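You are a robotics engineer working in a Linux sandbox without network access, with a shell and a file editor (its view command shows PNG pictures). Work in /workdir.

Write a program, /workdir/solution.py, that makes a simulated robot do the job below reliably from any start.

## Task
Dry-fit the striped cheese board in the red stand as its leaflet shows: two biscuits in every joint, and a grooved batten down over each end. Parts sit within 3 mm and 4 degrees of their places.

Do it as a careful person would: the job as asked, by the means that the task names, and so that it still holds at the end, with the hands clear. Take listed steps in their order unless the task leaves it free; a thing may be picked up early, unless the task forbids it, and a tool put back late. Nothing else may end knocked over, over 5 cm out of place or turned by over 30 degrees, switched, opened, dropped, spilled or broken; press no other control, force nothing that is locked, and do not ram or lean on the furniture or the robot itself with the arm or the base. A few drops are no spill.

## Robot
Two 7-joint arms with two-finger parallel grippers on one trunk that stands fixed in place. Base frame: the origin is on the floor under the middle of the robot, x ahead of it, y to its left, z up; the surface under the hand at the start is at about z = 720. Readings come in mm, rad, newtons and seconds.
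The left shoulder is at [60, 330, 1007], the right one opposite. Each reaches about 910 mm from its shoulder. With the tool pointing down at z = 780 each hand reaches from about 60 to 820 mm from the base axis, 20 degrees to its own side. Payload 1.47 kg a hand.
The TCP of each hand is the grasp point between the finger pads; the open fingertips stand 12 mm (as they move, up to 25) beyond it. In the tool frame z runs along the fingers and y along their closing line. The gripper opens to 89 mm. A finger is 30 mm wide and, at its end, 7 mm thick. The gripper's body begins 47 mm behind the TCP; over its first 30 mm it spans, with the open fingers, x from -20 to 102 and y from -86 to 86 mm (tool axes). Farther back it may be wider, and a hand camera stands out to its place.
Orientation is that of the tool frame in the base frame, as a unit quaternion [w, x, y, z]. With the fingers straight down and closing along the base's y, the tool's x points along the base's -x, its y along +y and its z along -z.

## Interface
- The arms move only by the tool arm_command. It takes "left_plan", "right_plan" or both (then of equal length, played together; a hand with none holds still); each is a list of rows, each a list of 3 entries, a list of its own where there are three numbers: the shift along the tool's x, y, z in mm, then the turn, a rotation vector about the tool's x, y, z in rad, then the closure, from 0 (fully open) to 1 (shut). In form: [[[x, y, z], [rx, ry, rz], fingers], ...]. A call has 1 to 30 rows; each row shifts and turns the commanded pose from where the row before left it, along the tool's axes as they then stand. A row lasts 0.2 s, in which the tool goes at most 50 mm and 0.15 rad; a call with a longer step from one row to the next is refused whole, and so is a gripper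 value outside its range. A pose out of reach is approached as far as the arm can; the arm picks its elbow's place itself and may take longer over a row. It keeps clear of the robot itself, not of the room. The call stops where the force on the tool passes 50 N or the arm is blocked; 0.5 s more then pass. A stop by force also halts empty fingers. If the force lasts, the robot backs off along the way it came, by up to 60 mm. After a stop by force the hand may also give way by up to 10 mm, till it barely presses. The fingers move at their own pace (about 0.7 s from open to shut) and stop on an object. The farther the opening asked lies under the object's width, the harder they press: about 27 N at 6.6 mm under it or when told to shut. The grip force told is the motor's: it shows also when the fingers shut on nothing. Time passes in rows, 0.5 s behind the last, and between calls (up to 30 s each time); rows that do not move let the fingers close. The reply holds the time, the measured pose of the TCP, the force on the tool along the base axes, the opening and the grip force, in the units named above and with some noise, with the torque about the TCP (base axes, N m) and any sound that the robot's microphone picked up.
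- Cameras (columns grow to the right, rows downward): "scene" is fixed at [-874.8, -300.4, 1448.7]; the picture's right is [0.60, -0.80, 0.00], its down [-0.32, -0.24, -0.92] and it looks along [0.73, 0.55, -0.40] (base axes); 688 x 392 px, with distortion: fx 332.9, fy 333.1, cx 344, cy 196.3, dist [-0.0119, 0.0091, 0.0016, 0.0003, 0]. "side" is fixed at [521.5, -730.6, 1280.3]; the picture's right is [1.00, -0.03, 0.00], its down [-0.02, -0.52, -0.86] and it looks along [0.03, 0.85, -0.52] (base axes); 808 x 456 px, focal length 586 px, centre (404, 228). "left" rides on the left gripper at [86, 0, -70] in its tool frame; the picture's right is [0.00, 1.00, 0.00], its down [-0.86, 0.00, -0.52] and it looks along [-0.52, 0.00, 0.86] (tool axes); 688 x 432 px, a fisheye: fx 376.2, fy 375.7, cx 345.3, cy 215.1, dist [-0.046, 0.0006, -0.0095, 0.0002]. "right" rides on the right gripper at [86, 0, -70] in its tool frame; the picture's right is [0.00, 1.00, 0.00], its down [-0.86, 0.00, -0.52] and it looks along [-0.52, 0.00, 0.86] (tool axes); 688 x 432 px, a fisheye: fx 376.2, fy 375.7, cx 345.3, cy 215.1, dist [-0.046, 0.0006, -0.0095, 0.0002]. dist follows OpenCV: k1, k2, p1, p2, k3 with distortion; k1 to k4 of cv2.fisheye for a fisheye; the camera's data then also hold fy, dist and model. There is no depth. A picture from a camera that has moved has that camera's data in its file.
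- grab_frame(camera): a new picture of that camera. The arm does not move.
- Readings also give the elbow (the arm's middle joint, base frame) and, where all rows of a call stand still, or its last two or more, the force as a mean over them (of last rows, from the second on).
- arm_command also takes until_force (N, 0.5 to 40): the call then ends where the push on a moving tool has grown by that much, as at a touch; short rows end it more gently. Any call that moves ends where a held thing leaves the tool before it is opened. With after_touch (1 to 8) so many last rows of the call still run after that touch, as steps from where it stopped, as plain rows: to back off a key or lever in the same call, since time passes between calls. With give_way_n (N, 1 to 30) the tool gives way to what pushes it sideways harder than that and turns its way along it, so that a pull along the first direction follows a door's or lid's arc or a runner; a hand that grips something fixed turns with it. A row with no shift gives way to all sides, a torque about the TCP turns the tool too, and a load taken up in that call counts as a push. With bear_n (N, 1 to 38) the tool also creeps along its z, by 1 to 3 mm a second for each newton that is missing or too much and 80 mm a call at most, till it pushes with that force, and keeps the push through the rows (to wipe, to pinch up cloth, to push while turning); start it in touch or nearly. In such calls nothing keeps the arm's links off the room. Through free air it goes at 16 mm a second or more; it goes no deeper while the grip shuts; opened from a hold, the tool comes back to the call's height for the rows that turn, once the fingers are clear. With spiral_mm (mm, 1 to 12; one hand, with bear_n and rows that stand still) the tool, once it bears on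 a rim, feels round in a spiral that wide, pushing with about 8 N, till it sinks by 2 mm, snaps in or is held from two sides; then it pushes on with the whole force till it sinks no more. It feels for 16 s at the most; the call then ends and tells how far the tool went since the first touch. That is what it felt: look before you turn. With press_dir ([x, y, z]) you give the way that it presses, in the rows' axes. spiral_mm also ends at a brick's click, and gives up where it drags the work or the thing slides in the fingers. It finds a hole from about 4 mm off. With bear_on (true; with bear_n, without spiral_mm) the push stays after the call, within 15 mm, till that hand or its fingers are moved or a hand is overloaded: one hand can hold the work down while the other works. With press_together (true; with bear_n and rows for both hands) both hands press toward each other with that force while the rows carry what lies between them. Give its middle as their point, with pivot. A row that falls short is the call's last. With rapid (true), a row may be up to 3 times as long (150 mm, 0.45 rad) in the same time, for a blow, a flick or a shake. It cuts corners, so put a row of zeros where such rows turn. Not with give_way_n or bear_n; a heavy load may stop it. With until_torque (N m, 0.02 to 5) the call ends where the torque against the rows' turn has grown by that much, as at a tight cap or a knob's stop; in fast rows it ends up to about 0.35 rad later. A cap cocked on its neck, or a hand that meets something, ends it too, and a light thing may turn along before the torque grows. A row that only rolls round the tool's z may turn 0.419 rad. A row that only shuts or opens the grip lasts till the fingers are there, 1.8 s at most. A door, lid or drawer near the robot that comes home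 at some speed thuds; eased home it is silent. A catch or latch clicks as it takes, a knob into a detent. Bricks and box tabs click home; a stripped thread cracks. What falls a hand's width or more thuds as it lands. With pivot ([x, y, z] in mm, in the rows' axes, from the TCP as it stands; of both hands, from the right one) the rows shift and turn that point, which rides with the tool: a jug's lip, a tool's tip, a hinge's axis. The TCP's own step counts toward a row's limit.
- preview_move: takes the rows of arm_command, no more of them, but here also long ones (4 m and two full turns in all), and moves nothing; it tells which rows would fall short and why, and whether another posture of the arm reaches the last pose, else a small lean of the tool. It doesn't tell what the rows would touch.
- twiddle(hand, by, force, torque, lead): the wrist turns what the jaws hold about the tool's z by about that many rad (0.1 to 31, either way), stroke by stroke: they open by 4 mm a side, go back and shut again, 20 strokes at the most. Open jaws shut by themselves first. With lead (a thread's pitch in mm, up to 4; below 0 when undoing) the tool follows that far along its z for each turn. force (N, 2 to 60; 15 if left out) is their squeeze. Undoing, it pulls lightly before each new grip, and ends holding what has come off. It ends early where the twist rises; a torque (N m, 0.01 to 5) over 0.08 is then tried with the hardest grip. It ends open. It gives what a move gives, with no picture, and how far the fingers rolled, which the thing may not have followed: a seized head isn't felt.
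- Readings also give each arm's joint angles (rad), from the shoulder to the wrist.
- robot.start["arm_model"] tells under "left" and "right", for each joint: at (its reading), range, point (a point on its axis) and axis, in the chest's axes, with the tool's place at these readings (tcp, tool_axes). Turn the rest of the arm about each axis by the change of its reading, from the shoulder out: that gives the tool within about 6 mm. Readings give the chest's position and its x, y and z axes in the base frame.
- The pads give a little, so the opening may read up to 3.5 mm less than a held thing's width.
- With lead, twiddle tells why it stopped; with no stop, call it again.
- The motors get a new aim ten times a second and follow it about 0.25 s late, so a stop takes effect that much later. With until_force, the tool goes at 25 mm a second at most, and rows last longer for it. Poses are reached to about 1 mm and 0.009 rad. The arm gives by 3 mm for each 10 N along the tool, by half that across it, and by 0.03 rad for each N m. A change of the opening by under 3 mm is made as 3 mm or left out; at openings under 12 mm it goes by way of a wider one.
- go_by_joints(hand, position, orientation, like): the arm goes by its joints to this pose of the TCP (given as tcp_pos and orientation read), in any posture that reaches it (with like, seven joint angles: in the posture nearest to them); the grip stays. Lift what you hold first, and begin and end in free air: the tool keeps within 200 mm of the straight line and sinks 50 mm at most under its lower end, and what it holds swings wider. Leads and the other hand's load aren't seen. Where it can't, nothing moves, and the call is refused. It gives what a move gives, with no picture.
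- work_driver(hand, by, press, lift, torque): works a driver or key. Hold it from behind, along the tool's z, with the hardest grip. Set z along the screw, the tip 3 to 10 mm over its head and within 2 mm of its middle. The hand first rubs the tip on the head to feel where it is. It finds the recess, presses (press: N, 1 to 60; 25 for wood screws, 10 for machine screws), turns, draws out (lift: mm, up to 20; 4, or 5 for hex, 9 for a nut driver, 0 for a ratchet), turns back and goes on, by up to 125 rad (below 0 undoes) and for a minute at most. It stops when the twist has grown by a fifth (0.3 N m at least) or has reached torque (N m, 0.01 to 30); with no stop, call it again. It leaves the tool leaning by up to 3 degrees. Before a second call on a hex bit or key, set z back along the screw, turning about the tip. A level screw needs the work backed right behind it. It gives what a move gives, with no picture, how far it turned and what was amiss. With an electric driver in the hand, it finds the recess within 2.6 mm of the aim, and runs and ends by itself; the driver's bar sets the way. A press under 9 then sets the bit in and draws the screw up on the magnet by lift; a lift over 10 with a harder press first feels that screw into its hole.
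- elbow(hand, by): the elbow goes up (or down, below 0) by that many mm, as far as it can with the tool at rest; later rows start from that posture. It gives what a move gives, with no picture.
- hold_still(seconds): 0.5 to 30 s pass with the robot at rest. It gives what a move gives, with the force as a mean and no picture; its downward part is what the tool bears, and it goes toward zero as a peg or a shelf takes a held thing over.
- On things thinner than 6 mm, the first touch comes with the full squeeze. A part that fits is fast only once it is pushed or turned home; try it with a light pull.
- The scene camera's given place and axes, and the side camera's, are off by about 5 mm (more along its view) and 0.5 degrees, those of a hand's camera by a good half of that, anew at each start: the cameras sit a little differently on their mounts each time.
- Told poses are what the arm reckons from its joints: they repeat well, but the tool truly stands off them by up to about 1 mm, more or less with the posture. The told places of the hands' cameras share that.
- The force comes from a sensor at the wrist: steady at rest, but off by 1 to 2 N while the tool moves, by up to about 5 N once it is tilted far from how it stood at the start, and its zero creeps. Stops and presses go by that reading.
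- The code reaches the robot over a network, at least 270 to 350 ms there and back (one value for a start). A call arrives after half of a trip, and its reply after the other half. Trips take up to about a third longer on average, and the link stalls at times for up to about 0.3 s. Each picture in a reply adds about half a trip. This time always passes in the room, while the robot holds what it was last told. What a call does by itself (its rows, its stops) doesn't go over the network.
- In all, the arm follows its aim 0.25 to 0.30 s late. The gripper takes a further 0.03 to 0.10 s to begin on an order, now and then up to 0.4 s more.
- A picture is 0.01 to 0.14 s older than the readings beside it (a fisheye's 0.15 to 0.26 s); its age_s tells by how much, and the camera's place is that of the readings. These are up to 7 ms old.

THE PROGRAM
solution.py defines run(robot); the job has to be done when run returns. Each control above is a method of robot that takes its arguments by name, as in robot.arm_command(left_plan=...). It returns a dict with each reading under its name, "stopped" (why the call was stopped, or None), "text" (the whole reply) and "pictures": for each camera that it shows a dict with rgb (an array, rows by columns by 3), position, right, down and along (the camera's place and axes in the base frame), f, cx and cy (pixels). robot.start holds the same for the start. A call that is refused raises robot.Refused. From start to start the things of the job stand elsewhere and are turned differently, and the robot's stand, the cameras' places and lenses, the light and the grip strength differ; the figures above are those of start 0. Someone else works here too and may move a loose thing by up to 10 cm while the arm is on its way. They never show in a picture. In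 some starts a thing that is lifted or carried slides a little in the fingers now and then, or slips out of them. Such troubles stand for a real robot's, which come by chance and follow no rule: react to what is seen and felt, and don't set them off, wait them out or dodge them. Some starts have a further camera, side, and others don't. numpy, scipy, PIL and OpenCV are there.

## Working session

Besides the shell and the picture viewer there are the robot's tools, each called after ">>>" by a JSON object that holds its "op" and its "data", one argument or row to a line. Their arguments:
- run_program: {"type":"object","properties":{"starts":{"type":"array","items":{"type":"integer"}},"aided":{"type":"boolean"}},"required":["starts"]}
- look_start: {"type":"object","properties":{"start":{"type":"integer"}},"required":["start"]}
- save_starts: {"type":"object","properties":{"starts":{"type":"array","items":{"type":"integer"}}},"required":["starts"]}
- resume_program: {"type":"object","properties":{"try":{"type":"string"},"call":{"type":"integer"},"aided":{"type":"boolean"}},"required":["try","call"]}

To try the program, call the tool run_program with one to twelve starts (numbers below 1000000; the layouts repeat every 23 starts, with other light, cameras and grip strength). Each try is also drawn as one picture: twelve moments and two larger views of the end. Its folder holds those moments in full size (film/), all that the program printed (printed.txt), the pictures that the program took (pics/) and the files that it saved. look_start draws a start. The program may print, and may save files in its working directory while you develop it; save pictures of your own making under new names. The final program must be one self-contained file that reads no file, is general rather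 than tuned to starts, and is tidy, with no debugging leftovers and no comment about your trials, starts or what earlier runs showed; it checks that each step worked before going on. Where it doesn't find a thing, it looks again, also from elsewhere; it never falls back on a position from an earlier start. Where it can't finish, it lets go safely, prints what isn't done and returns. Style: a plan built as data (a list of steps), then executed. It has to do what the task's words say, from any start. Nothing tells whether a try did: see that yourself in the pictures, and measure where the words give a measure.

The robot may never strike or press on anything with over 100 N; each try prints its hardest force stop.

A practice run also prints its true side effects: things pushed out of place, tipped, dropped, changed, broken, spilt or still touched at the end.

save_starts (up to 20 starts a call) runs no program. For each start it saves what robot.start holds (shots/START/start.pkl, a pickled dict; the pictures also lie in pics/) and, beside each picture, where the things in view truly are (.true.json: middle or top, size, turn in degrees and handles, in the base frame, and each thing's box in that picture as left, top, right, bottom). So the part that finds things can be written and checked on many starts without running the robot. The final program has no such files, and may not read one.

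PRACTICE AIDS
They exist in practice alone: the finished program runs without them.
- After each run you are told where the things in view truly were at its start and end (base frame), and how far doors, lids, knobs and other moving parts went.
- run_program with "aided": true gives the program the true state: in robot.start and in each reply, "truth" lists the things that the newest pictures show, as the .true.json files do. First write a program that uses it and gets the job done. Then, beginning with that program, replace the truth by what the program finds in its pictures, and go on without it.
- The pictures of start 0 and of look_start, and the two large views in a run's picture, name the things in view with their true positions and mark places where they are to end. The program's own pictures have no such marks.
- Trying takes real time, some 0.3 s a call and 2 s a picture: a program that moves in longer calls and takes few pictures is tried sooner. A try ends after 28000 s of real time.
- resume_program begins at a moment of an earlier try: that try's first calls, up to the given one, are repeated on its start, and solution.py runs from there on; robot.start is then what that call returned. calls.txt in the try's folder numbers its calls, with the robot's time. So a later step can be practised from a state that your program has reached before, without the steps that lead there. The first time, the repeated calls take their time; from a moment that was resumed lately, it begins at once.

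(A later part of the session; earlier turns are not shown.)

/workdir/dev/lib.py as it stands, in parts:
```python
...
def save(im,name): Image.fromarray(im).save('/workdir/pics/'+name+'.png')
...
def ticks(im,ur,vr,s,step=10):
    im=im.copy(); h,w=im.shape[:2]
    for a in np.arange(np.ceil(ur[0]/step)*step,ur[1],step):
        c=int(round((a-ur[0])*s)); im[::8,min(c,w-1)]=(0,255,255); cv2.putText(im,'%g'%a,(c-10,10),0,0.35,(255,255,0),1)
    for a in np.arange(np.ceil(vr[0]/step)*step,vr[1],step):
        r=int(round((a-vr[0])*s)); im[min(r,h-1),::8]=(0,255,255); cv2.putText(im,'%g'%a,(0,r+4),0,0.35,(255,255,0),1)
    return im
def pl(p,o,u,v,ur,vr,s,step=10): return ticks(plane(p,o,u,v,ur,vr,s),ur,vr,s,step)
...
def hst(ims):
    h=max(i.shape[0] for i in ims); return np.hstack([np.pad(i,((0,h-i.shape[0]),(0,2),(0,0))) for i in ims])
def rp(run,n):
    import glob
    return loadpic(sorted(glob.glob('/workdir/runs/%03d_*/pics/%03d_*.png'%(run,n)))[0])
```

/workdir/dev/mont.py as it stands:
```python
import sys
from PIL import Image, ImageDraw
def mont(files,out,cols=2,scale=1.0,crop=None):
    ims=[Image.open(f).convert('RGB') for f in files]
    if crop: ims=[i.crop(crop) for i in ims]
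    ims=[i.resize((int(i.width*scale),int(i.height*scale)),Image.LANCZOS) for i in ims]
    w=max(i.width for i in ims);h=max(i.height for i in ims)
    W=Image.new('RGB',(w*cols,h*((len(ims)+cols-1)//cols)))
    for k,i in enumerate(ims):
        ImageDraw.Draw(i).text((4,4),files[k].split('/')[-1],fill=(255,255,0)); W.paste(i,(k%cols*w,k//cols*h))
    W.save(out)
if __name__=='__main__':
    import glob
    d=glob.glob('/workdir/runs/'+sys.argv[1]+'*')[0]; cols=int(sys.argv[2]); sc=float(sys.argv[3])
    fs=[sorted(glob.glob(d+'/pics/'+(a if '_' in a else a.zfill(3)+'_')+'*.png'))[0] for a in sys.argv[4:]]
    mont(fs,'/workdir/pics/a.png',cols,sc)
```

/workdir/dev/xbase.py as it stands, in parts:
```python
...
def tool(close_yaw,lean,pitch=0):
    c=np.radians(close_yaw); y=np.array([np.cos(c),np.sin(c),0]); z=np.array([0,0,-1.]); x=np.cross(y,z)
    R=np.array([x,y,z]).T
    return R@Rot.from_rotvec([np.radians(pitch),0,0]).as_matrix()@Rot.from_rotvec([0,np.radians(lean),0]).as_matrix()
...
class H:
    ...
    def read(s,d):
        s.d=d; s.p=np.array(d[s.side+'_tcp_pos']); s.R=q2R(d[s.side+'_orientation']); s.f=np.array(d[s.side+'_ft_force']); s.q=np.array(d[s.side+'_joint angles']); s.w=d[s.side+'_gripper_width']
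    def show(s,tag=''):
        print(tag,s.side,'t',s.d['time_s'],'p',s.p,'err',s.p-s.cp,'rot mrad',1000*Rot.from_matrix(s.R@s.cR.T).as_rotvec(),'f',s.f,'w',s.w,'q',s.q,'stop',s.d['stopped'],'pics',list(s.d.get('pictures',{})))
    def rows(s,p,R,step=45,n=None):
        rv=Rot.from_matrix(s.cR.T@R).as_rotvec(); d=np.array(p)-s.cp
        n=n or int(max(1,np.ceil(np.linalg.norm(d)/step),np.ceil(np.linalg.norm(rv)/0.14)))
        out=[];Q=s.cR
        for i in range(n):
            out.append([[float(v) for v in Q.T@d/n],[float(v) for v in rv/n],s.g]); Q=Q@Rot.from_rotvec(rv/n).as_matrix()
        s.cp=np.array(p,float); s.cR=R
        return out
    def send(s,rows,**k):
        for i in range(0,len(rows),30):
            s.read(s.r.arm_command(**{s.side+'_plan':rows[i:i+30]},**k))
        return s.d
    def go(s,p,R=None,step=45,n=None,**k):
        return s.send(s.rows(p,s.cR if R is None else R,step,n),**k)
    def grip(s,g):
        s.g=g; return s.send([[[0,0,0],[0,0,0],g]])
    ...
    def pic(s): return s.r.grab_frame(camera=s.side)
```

View /workdir/pics/a.png

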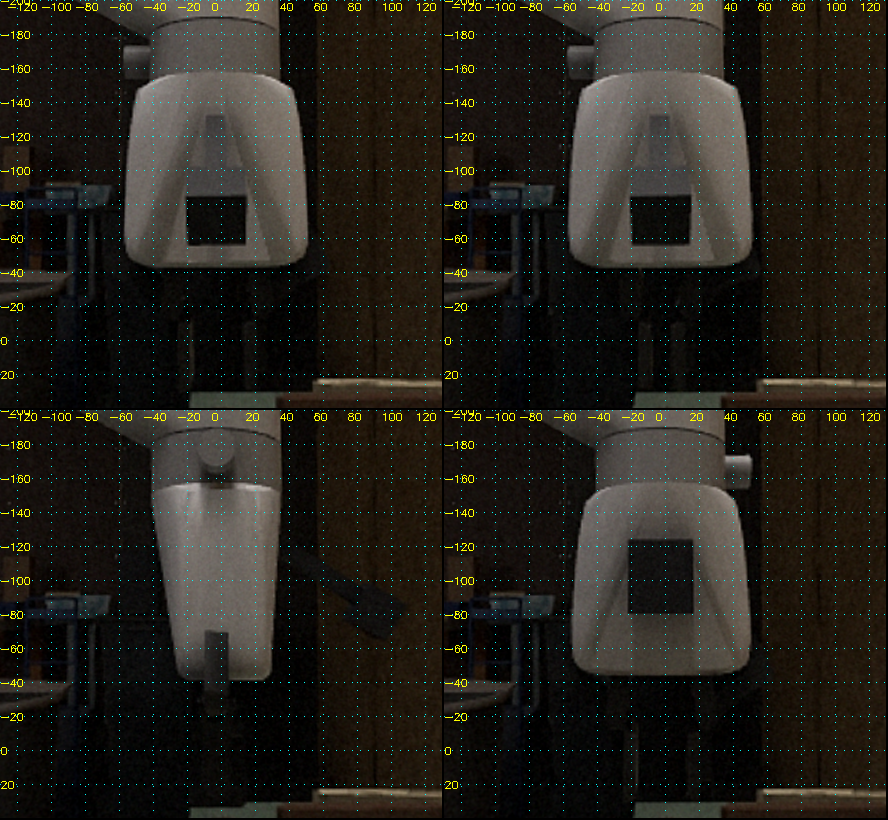

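View /workdir/pics/b.png

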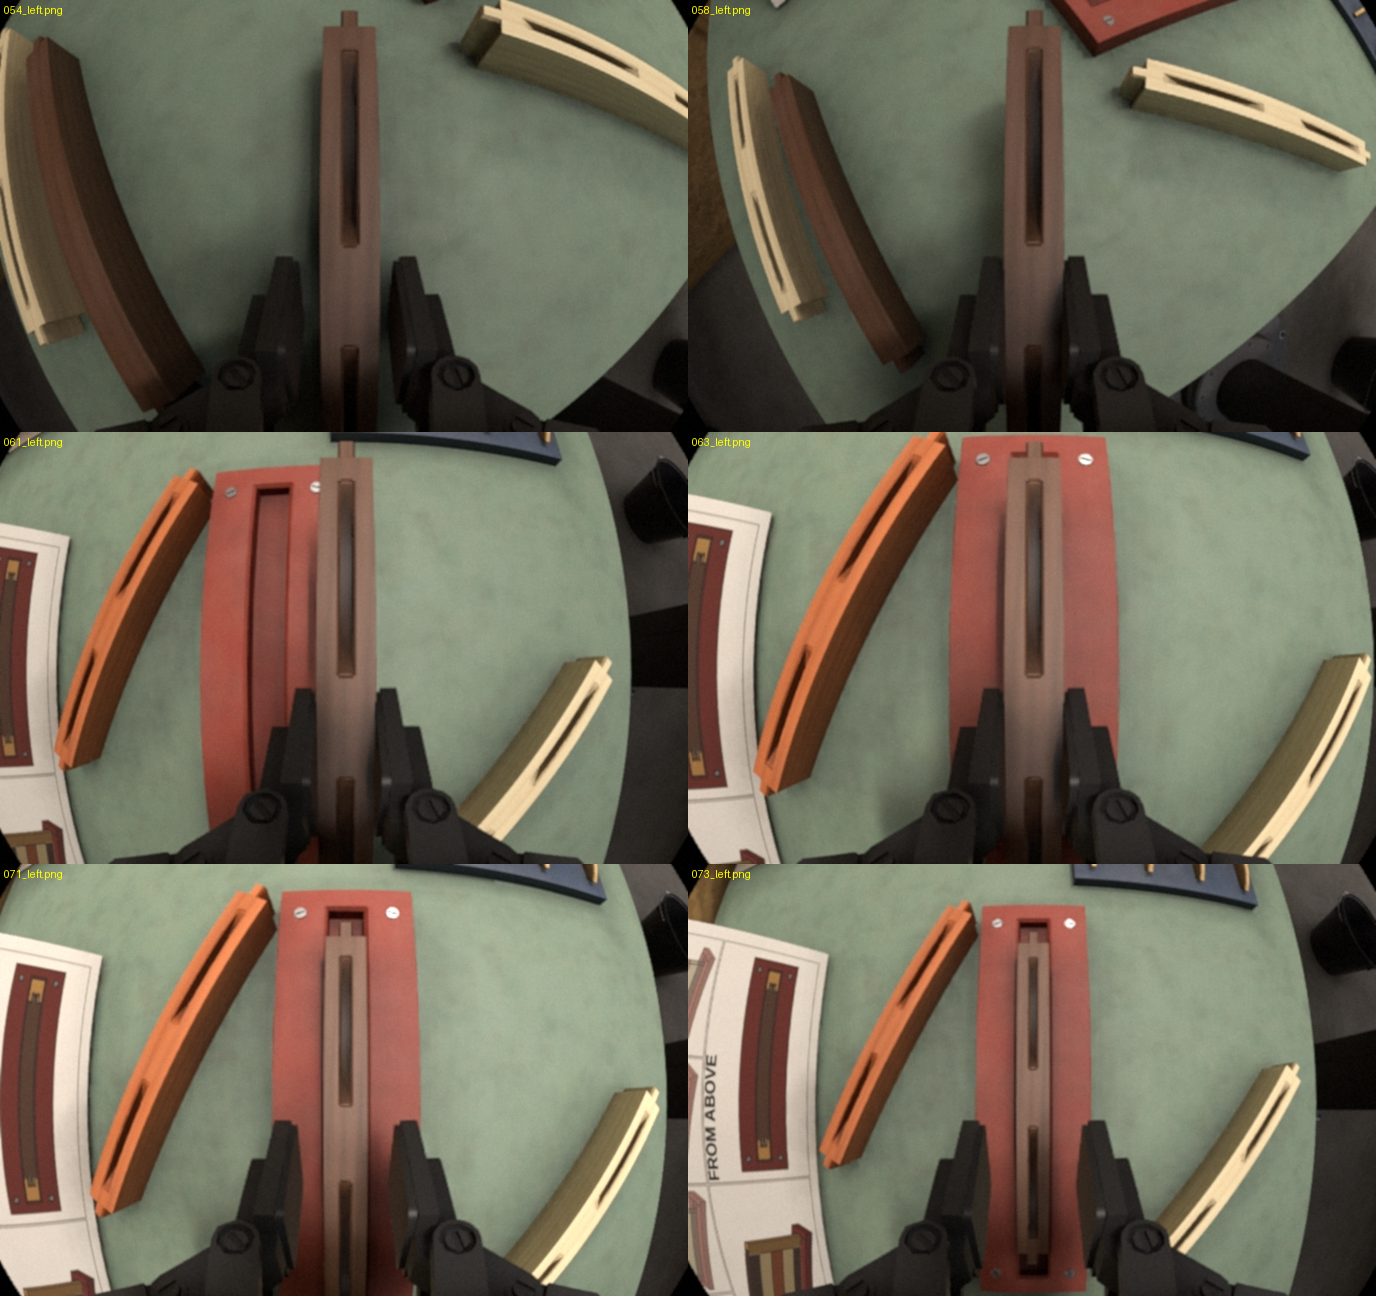

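```bash
cd /workdir; python3 -c "
import sys; sys.path.insert(0,'dev')
from lib import *
ims=[]
for n in (33,36,39):
    p=rp(5,n); p['rgb']=np.clip(cv2.GaussianBlur(p['rgb'].astype(np.float32),(0,0),0.7)*7,0,255).astype(np.uint8)
    ims.append(pl(p,[517,60,900],[1,0,0],[0,0,-1],(-80,80) if n<39 else (-50,120),(-130,40),2.8,20))
save(hst(ims),'a')
"
cat > dev/x3.py <<'E'
def G(w): return float(np.clip(1-w/89.,0,1))
import builtins
def run(robot):
    L=H(robot,'left'); R=H(robot,'right')
    L.g=G(30)
    def settle(h,p,T=None,tol=0.25):
        T=h.cR if T is None else T
        h.send(h.rows(p,T)+[[[0,0,0],[0,0,0],h.g]]*2)
    L.go([560,300,960],tool(180,20))
    # biscuits with right hand
    R.g=G(20); T=tool(0,40); z=T[:,2]
    R.go([500,-200,1000],tool(45,10)); R.go([549,-200,900],T)
    for k,(bx,by,ty,ex) in enumerate([(549,-146,2,0.0),(593,-146,98,0.0)]):
        if k==1:
            R.go([560,-200,900]); T=tool(0,48); z=T[:,2]
        lean=np.arccos(-z[2]); low=-24.5*z-15*T[:,0]*-1   # from lowest corner to TCP
        corner=np.array([bx,by-8,739.5])
        R.go(corner+low+[0,0,40],T); R.pic()
        settle(R,corner+low); R.show('at biscuit'); R.pic()
        R.grip(1.0); R.show('grip'); R.pic()
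        R.go(R.cp+[0,0,15],step=4); R.show('pulled')
        R.go(R.cp+[0,0,50]); R.pic()
        tgt=np.array([725+ex,ty-8,764.5])+low
        settle(R,tgt+[0,0,40]); R.show('above40'); R.pic()
        settle(R,tgt+[0,0,16]); R.show('above16'); R.pic()
        R.go(tgt+[0,0,-3],step=2,until_force=4); R.show('touch'); print('depth left',R.p-tgt); R.pic()
        R.read(robot.hold_still(seconds=0.5)); R.show('hold')
        R.grip(G(20)); R.cp=R.p.copy(); R.pic()
        R.go(R.cp+[0,0,40]); R.pic()
    R.go([600,-200,900],tool(0,30))
    # maple
    c=np.array([600,104,0.]); T=tool(140,35); z=T[:,2]
    L.go(c+[0,0,880],T)
    tip=c+[0,0,744]
    L.go(tip-24*z+[0,0,40]); settle(L,tip-24*z); L.grip(1.0); L.show('grip')
    L.go(L.cp+[0,0,80])
    T=tool(180,35); z=T[:,2]
    tip=np.array([725,50,744+42.])
    L.go(tip-24*z+[-40,0,30],T); L.pic()
    settle(L,tip-24*z+[0,0,20]); L.show('above'); L.pic()
    L.go(tip-24*z+[0,0,-4],step=2,until_force=8); L.show('touch'); print('left',L.p-(tip-24*z)); L.pic()
    L.grip(G(30)); L.cp=L.p.copy(); L.go(L.p+[0,0,40]); L.pic()
    L.go(L.cp+[0,20,50]); L.pic()
    L.go([560,300,960],tool(180,20))
    R.go([600,0,830],tool(45,30)); R.go([610,50,790],tool(90,60)); R.show('view'); R.pic()
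E
cat dev/xbase.py dev/x3.py > solution.py; cat runs/005_start21/calls.txt | tail -3
```

```text
57 82.9 s grab_frame
58 85.2 s arm_command
59 85.5 s grab_frame
```

View /workdir/pics/a.png

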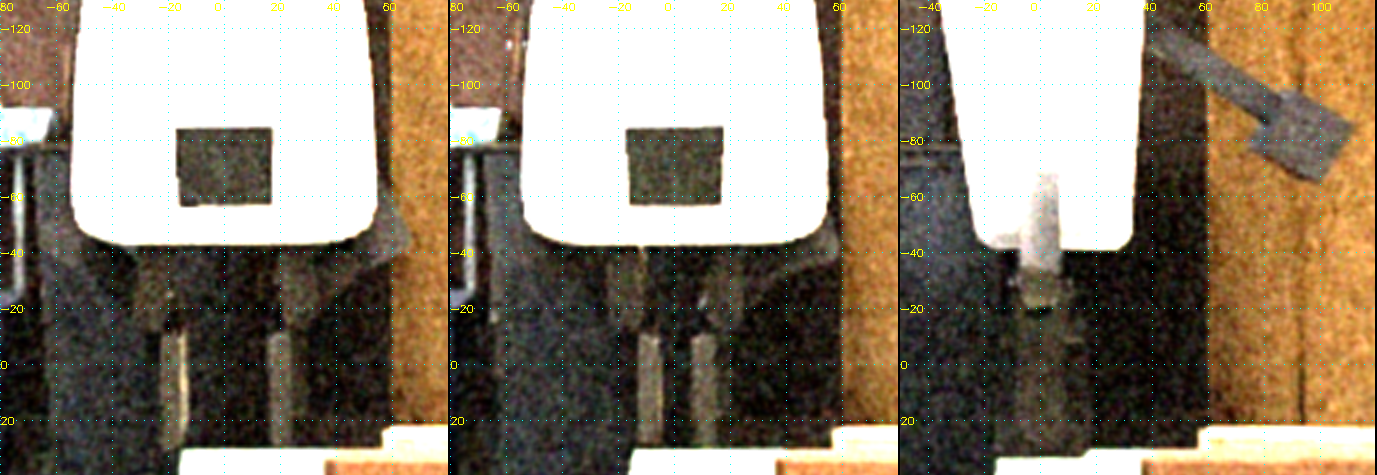

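>>> {"op": "resume_program", "data": {
  "try": "005_start21",
  "call": 59
}}

```text
start 21: the program ran to its end; ended at 174 s after 65 calls; force stops 0; side effects: none; picture: runs/006_start21/film.png
truly, at the start (base frame, mm): tongued walnut stave middle [599.0, 275.0, 737.0], turned -30.0 degrees; tongued maple stave middle [736.0, 398.0, 737.0], turned -4.0 degrees; tongued cherry stave middle [814.0, 10.0, 737.0], turned 62.0 degrees; tongued maple stave middle [600.0, 104.0, 737.0], turned -130.0 degrees; tongued walnut stave middle [685.0, 357.0, 737.0], turned 0.0 degrees; oval beech biscuit middle [549.0, -146.0, 737.0], turned -90.0 degrees; oval beech biscuit middle [593.0, -146.0, 737.0], turned -90.0 degrees; oval beech biscuit middle [637.0, -146.0, 737.0], turned -90.0 degrees; oval beech biscuit middle [681.0, -146.0, 737.0], turned -90.0 degrees; oval beech biscuit middle [549.0, -234.0, 737.0], turned -90.0 degrees; oval beech biscuit middle [593.0, -234.0, 737.0], turned -90.0 degrees; oval beech biscuit middle [637.0, -234.0, 737.0], turned -90.0 degrees; oval beech biscuit middle [681.0, -234.0, 737.0], turned -90.0 degrees; grooved oak batten middle [730.0, -260.0, 811.0], turned -90.0 degrees; grooved oak batten middle [800.0, -260.0, 811.0], turned -90.0 degrees; cheese board leaflet middle [982.0, 150.0, 853.0], turned -90.0 degrees
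truly, at the end (base frame, mm): tongued walnut stave middle [725.0, 50.0, 745.0], turned -90.0 degrees; tongued maple stave middle [736.0, 398.0, 737.0], turned -4.0 degrees; tongued cherry stave middle [814.0, 10.0, 737.0], turned 62.0 degrees; tongued maple stave middle [725.0, 50.0, 779.0], turned -90.0 degrees; tongued walnut stave middle [685.0, 357.0, 737.0], turned 0.0 degrees; oval beech biscuit middle [637.0, -146.0, 737.0], turned -90.0 degrees; oval beech biscuit middle [681.0, -146.0, 737.0], turned -90.0 degrees; oval beech biscuit middle [549.0, -234.0, 737.0], turned -90.0 degrees; oval beech biscuit middle [593.0, -234.0, 737.0], turned -90.0 degrees; oval beech biscuit middle [637.0, -234.0, 737.0], turned -90.0 degrees; oval beech biscuit middle [681.0, -234.0, 737.0], turned -90.0 degrees; grooved oak batten middle [730.0, -260.0, 811.0], turned -90.0 degrees; grooved oak batten middle [800.0, -260.0, 811.0], turned -90.0 degrees; cheese board leaflet middle [982.0, 150.0, 853.0], turned -90.0 degrees
truly, parts that move: brown mailer left inner wall turns from 90 (shut) to 0 (open) degrees: 0 at the start, 0 to 0 on the way, 0 at the end
top None pics []
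touch right t 109.3 p [725.3  -9.5 791.3] err [0.3  0.76 1.39] rot mrad [ 3.52 -3.63  1.69] f [ 0.3 -0.3  2. ] w 4.0 q [ 0.64  1.2  -0.75  1.02  1.5   1.3  -1.88] stop None pics []
depth left [ 0.3   0.76 -1.61]
hold right t 111.0 p [725.3  -9.7 791.2] err [0.3  0.56 1.29] rot mrad [ 3.52 -3.63  1.69] f [0.4 0.  2.2] w 4.0 q [ 0.64  1.2  -0.75  1.02  1.5   1.3  -1.88] stop None pics []
at biscuit right t 121.4 p [ 593.  -161.3  766.8] err [ 0.    0.87 -0.24] rot mrad [ 0.99 -3.73  1.43] f [ 0.2  0.  -0.5] w 20.1 q [ 0.69  0.85 -0.81  1.85  1.54  1.4  -2.47] stop None pics []
grip right t 123.2 p [ 593.  -161.3  766.7] err [ 0.    0.87 -0.34] rot mrad [ 0.99 -3.73  1.43] f [ 0.3 -0.2 -0.2] w 4.0 q [ 0.69  0.85 -0.81  1.85  1.54  1.4  -2.47] stop None pics []
pulled right t 125.3 p [ 593.3 -161.6  781.8] err [ 0.3   0.57 -0.24] rot mrad [ 0.99 -3.73  1.43] f [ 0.3 -0.2 -0.4] w 4.0 q [ 0.7   0.82 -0.82  1.86  1.51  1.41 -2.45] stop None pics []
above40 right t 129.6 p [725.2  82.2 831.6] err [ 0.2   0.37 -0.44] rot mrad [ 0.99 -3.73  1.43] f [ 0.5  0.  -0.6] w 4.0 q [ 0.64  1.27 -0.71  0.8   1.6   1.27 -1.74] stop None pics []
above16 right t 131.5 p [725.3  81.5 807.4] err [ 0.3  -0.33 -0.64] rot mrad [ 0.99 -3.73  1.43] f [ 0.1 -0.1 -0.5] w 4.0 q [ 0.62  1.31 -0.69  0.78  1.6   1.25 -1.76] stop None pics []
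touch right t 134.9 p [725.4  82.7 790.6] err [0.4  0.87 1.56] rot mrad [ 2.86 -3.02  3.3 ] f [-0.8 -0.9  2.5] w 4.0 q [ 0.61  1.34 -0.67  0.76  1.61  1.23 -1.77] stop None pics []
depth left [ 0.4   0.87 -1.44]
hold right t 136.6 p [725.4  82.7 790.6] err [0.4  0.87 1.56] rot mrad [ 4.15 -4.31  2.72] f [-0.6 -0.4  2.7] w 4.0 q [ 0.61  1.34 -0.67  0.76  1.61  1.23 -1.77] stop None pics []
grip left t 150.6 p [608.8 114.8 763.4] err [-0.05  0.25 -0.26] rot mrad [ 4.16  0.4  -1.62] f [0.3 0.6 0.7] w 18.2 q [-0.17  0.98  0.52  1.35  0.11  1.19 -2.11] stop None pics []
above left t 155.9 p [725.2  64.4 824.6] err [ 0.2   0.63 -1.06] rot mrad [-2.67 -3.05 -4.97] f [ 0.4  0.3 -0.5] w 18.2 q [-0.05  0.99  0.46  1.17  0.28  0.92 -1.54] stop None pics []
touch left t 159.6 p [725.1  63.7 805.2] err [ 0.1  -0.07  3.54] rot mrad [-0.89 -1.28 -4.04] f [-1.4  0.9  4.1] w 18.2 q [-0.04  1.03  0.46  1.16  0.27  0.9  -1.55] stop None pics []
left [ 0.1  -0.07 -0.46]
view right t 172.9 p [602.6  10.7 821. ] err [ -7.4 -39.3  31. ] rot mrad [-158.01 -386.73 -588.43] f [ 0.4 -0.3 -0.1] w 20.1 q [ 0.46  1.38 -0.61  0.35  1.08  1.9  -2.21] stop None pics []
```

```bash
cd /workdir; d=$(ls -d runs/* | tail -1); ls $d/pics/*.png | xargs -n1 basename | tr '\n' ' '; head -8 $d/printed.txt | cut -c1-150; python3 - <<'E'
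import sys,glob; sys.path.insert(0,'/workdir/dev')
from mont import mont
fs=sorted(glob.glob('/workdir/runs/006*/pics/*.png'))
fs=[f for f in fs if not f.split('/')[-1].startswith('00')]
fs=[f for f in fs if int(f.split('/')[-1][:3])>73]
print(len(fs))
mont([fs[i] for i in (0,1,2,3,4,5,6,8,13,17,18,19,20,21,22,23) if i<len(fs)],'/workdir/pics/a.png',4,1.0,(194,0,494,432))
E
```

```text
074_left.png 081_right.png 083_right.png 085_right.png 089_right.png 091_right.png 094_right.png 096_right.png 100_right.png 102_right.png 106_right.png 108_right.png 110_right.png 114_right.png 116_right.png 118_right.png 121_right.png 124_right.png 126_right.png 136_left.png 138_left.png 140_left.png 144_left.png 146_left.png 151_right.png at biscuit right t 96.0 p [ 549.1 -157.9  767.5] err [ 0.1   0.36 -0.41] rot mrad [ 1.71 -4.47 -0.12] f [ 0.5  0.1 -0.3] w 20.5 q [ 0.89  0.74 -0.89  
grip right t 97.7 p [ 549.1 -157.9  767.7] err [ 0.1   0.36 -0.21] rot mrad [ 2.19 -2.3   2.17] f [ 0.   0.1 -0.3] w 4.0 q [ 0.89  0.74 -0.89  2.04  1
pulled right t 99.8 p [ 549.5 -158.4  782.7] err [ 0.5  -0.14 -0.21] rot mrad [ 1.71 -4.47 -0.12] f [ 0.3  0.  -0.4] w 4.0 q [ 0.9   0.7  -0.91  2.05 
above40 right t 104.0 p [724.9 -10.  833. ] err [-0.1   0.26  0.09] rot mrad [ 1.71 -4.47 -0.12] f [ 0.4  0.  -0.1] w 4.0 q [ 0.64  1.13 -0.75  1.03  
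above16 right t 105.9 p [724.9 -10.3 808.9] err [-0.1  -0.04 -0.01] rot mrad [ 1.71 -4.47 -0.12] f [ 0.4 -0.2 -0.2] w 4.0 q [ 0.62  1.16 -0.72  1.03  
touch right t 109.3 p [725.3  -9.5 791.3] err [0.3  0.76 1.39] rot mrad [ 3.52 -3.63  1.69] f [ 0.3 -0.3  2. ] w 4.0 q [ 0.64  1.2  -0.75  1.02  1.5  
depth left [ 0.3   0.76 -1.61]
hold right t 111.0 p [725.3  -9.7 791.2] err [0.3  0.56 1.29] rot mrad [ 3.52 -3.63  1.69] f [0.4 0.  2.2] w 4.0 q [ 0.64  1.2  -0.75  1.02  1.5   1.3
25
```

View /workdir/pics/a.png

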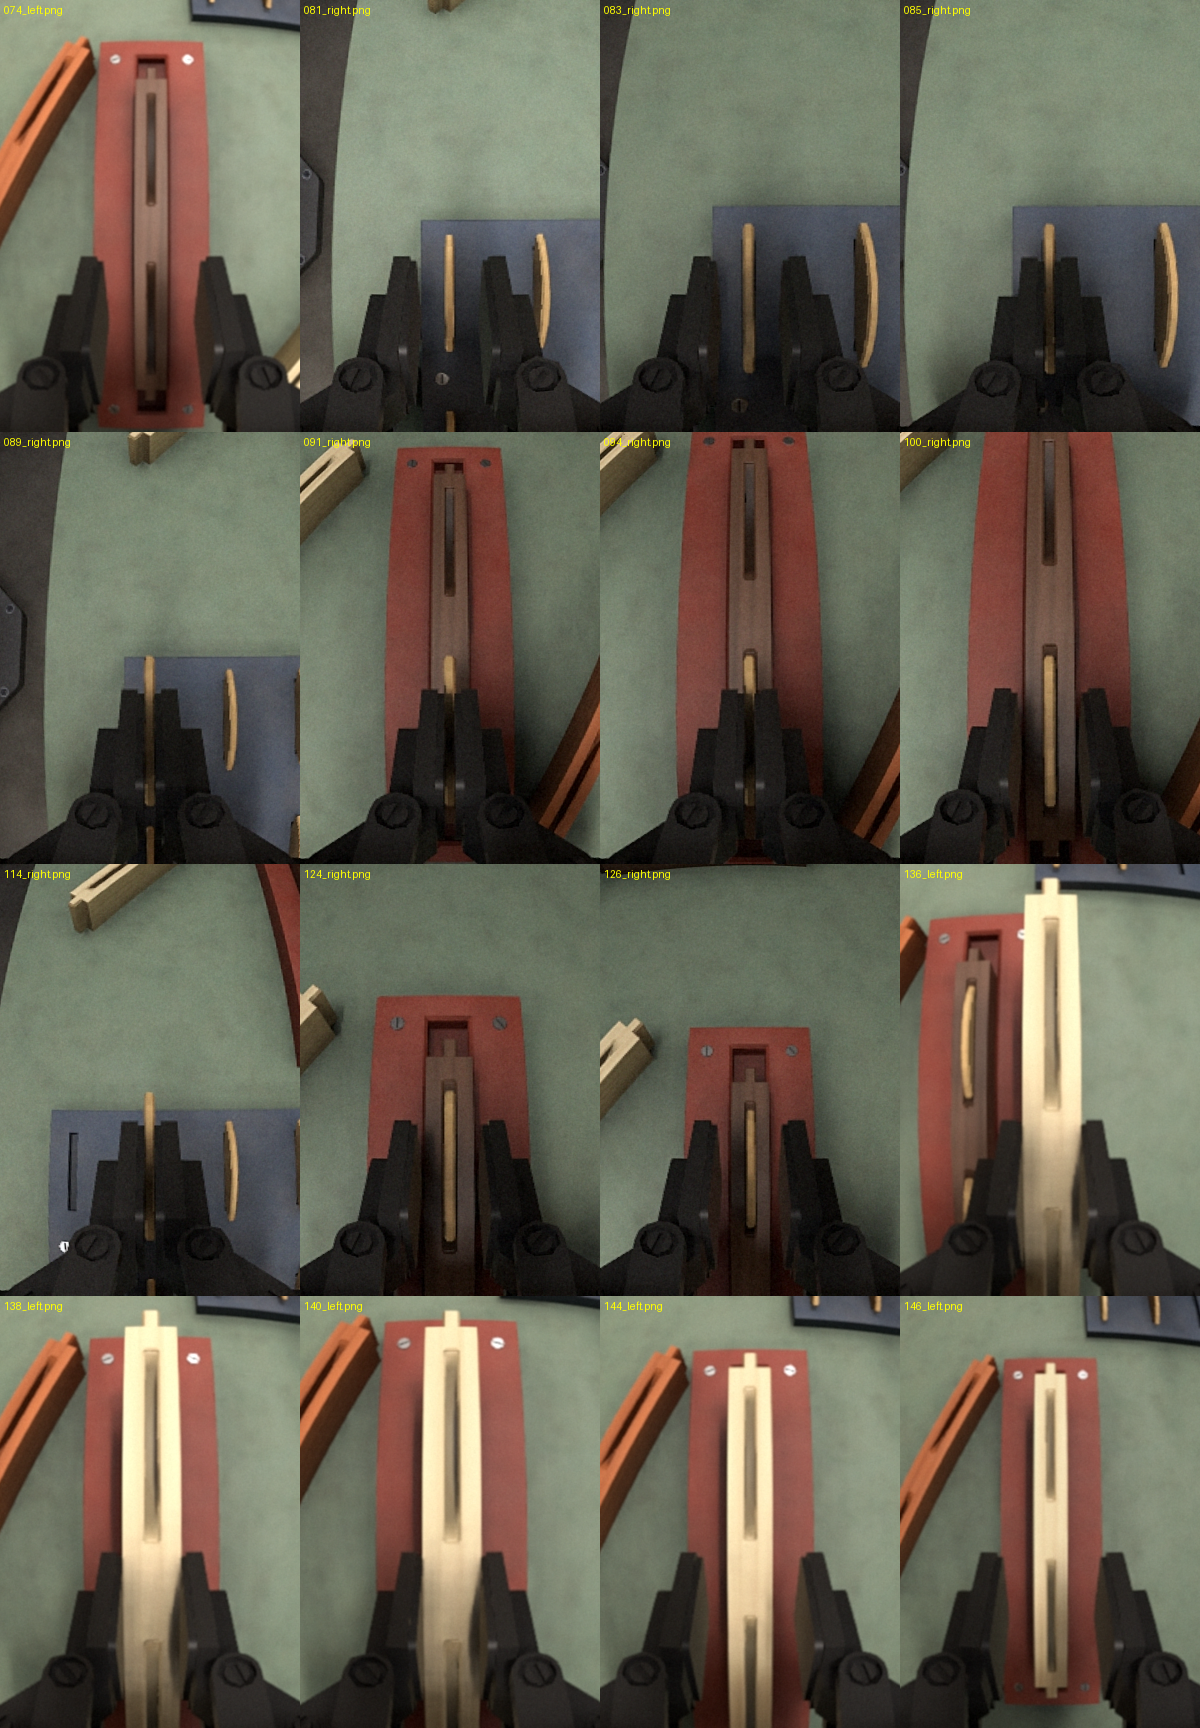

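```bash
cd /workdir
python3 -c "
import sys; sys.path.insert(0,'dev')
from lib import *
a=np.max([rp(4,n)['rgb'] for n in (37,39,43,45)],0).astype(np.float32)
b=np.mean([rp(4,n)['rgb'] for n in (5,7,9,19,21,24)],0).astype(np.float32)
out=[]
for im in (b,):
    c=np.clip(255*(im[260:432,40:240]/110)**0.8,0,255).astype(np.uint8)
    c=cv2.resize(c,None,fx=5,fy=5,interpolation=cv2.INTER_CUBIC)
    out.append(ticks(c,(39.6,239.6),(259.6,431.6),5,20))
save(hst(out),'a')
"
```

```text
(no output)
```

View /workdir/pics/a.png

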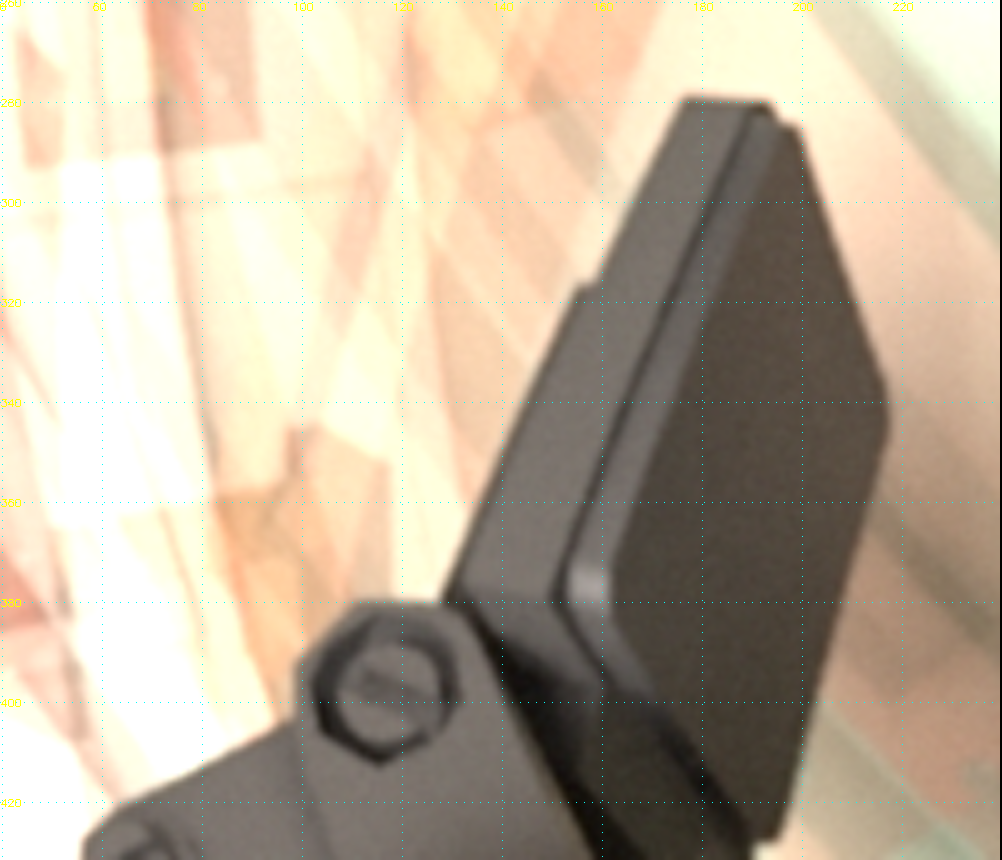

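```bash
cd /workdir; python3 - <<'E'
import sys; sys.path.insert(0,'dev')
from lib import *
np.set_printoptions(precision=2,suppress=True,linewidth=150)
N=np.array([[0,1,0],[-.857,0,-.515],[-.515,0,.857]]).T
for s in list(range(0,23,3))+[21]:
    st=pickle.load(open(f'shots/{s}/start.pkl','rb')); o=[]
    for h in('left','right'):
        m=st['arm_model'][h]; R=np.array(m['tool_axes']).T; p=st['pictures'][h]
        C=np.array([p['right'],p['down'],p['along']]).T
        o+=[R.T@(p['position']-np.array(st[h+'_tcp_pos'])),1000*Rot.from_matrix(N.T@R.T@C).as_rotvec(), np.array(m['tcp'])+st['chest position']-np.array(st[h+'_tcp_pos'])]
    print(s,*o,p['f'],p['cx'],p['cy'])
E
```

```text
0 [ 87.55   0.7  -69.37] [-2.01 -1.32  0.1 ] [-0.2 -0.2 -0.1] [ 86.92   0.49 -68.47] [-1.67 -1.46  0.29] [0.  0.  0.1] 376.2 345.3 215.1
3 [ 85.35   0.4  -69.64] [-3.29 -0.65 -1.26] [ 0.  -0.1 -0.1] [ 85.51  -0.05 -68.48] [-3.06 -0.76 -0.85] [ 0.2 -0.1  0. ] 376.2 345.3 215.1
6 [ 85.5   -0.05 -69.9 ] [-1.87  1.66 -0.52] [-0.1  0.   0.3] [ 86.12  -0.07 -69.37] [-1.5   1.8  -0.61] [-0.1  0.   0.3] 376.2 345.3 215.1
9 [ 87.01   0.95 -69.58] [-2.43  0.14  0.54] [-0.1 -0.1 -0.2] [ 86.81   0.26 -69.18] [-2.29  0.19  0.44] [-0.2 -0.3  0.1] 376.2 345.3 215.1
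12 [ 86.32  -0.96 -69.97] [-1.81 -0.4  -2.33] [ 0.  -0.1  0.1] [ 86.63  -0.77 -68.8 ] [-1.62 -0.29 -1.82] [ 0.  -0.1  0. ] 376.2 345.3 215.1
15 [ 85.59   0.59 -69.64] [-2.6  -0.28  1.61] [-0.1  0.   0.1] [ 85.47  -0.16 -68.44] [-2.53 -0.39  1.63] [ 0.1 -0.1  0. ] 376.2 345.3 215.1
18 [ 87.4   -0.46 -69.7 ] [-1.34  0.61  0.71] [-0.2 -0.2  0.1] [ 87.04  -0.18 -68.78] [-1.55  1.01  0.91] [-0.2 -0.2  0.1] 376.2 345.3 215.1
21 [ 87.25   0.59 -69.96] [-2.11  0.81 -1.05] [0.  0.1 0. ] [ 86.59   0.36 -68.71] [-2.38  0.89 -0.96] [-0.1 -0.  -0.1] 376.2 345.3 215.1
21 [ 87.25   0.59 -69.96] [-2.11  0.81 -1.05] [0.  0.1 0. ] [ 86.59   0.36 -68.71] [-2.38  0.89 -0.96] [-0.1 -0.  -0.1] 376.2 345.3 215.1
```

```bash
cd /workdir; python3 - <<'E'
import sys; sys.path.insert(0,'dev')
from lib import *
from kin import tool
np.set_printoptions(precision=2,suppress=True,linewidth=150)
N=np.array([[0,1,0],[-.857,0,-.515],[-.515,0,.857]]).T
for run,n,p,T,e in [(4,5,[724.7,89.8,850.9],tool(180,31),[1.35,.98,-1.74]),(4,19,[625,134.8,860.3],tool(140,31),[-2.7,.65,.18]),(4,29,[700.1,150.3,901.1],tool(270,85),[-3.07,3.32,-5.53]),(5,54,[588.1,282.6,760.3],tool(240,35),[3.25,-4.05,-.94]),(5,56,[587.7,282.6,760.],tool(240,35),[3.25,-4.05,-.94]),
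  (4,37,[592.3,-199.7,794.2],tool(0,31),[3.11,0,0]),(6,83,[549.1,-157.9,767.5],tool(0,40),[1.71,-4.47,-.12]),(6,94,[724.9,-10.3,808.9],tool(0,40),[1.71,-4.47,-.12])]:
    R=Rot.from_rotvec(np.array(e)/1000).as_matrix()@T; q=rp(run,n); C=np.array([q['right'],q['down'],q['along']]).T
    print(n,R.T@(q['position']-p),1000*Rot.from_matrix(N.T@R.T@C).as_rotvec())
E
```

```text
5 [ 85.1    0.64 -70.25] [-2.4  -0.08 -1.14]
19 [ 85.83   1.02 -69.77] [-2.39  1.45 -2.27]
29 [ 85.13  -0.67 -71.  ] [-1.12 -3.75 -0.51]
54 [ 84.84  -0.22 -70.17] [-3.5   0.65 -0.17]
56 [ 85.21  -0.29 -70.16] [-3.63  0.43 -0.05]
37 [ 86.3   -0.3  -69.22] [-1.36  1.3  -0.1 ]
83 [ 85.84  -0.02 -69.04] [-1.69 -1.41 -1.83]
94 [ 85.87  -0.22 -68.76] [-1.57 -1.51 -1.31]
```

```bash
cd /workdir && cat > dev/x4.py <<'E'
def ori(az,lean): return tool(az-90,lean)
def run(robot):
    L=H(robot,'left'); R=H(robot,'right'); log=[]
    y0=[t for t in robot.start['truth'] if 'batten' in t['name']][0]['centre'][1]+310
    def path(h,p,az,lean,n):
        rows=[]; p0=h.cp.copy()
        for i in range(1,n+1):
            f=i/n; rows+=h.rows(p0+(np.array(p)-p0)*f,ori(h.az+(az-h.az)*f,h.lean+(lean-h.lean)*f),n=1)
        h.az,h.lean=az,lean
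        return rows+[[[0,0,0],[0,0,0],0.]]*2
    def snap(h):
        d=h.pic(); p=d['pictures'][h.side]; log.append((h.side,{k:v for k,v in h.d.items() if k not in('pictures','text','truth')},{k:v for k,v in p.items() if k!='rgb'}))
    def both(a,b,n):
        d=robot.arm_command(left_plan=path(L,*a,n),right_plan=path(R,*b,n)); L.read(d); R.read(d); snap(L); snap(R)
        print(L.q,R.q,d['stopped'])
    def one(h,p,az,lean):
        n=int(max(np.linalg.norm(np.array(p)-h.cp)/45,np.hypot(az-h.az,lean-h.lean)/7.5))+1
        h.send(path(h,p,az,lean,n)); snap(h)
    L.lean=R.lean=0
    print(L.q,R.q)
    L.az=-180 if L.q[6]<0 else 180; R.az=180 if R.q[6]<0 else -180
    both(([580,380,1030],0,31),([580,-60,1030],0,31),26)
    both(([620,180,1000],0,31),([580,-280,1030],0,31),6)
    if abs(y0)<=50:
        for h,s in((L,1),(R,-1)):
            o=R if h is L else L
            o.send(path(o,[480,-s*400,1030],0,20,12))
            for p,az,lean in [([690,0,920],0,31),([690,0,830],0,31),([640,0,850],0,60),([700,30,860],-45,31),([725,40,860],-90,31),([725,80,930],-90,31),([660,40,860],-90,31),([725,110,840],-90,52),([700,50,930],-90,20)]:
                one(h,[p[0],y0+s*p[1],p[2]],s*az,lean)
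    pickle.dump((y0,log,robot.start['truth']),open('log.pkl','wb'))
E
cat dev/xbase.py dev/x4.py > solution.py
```

```text
(no output)
```

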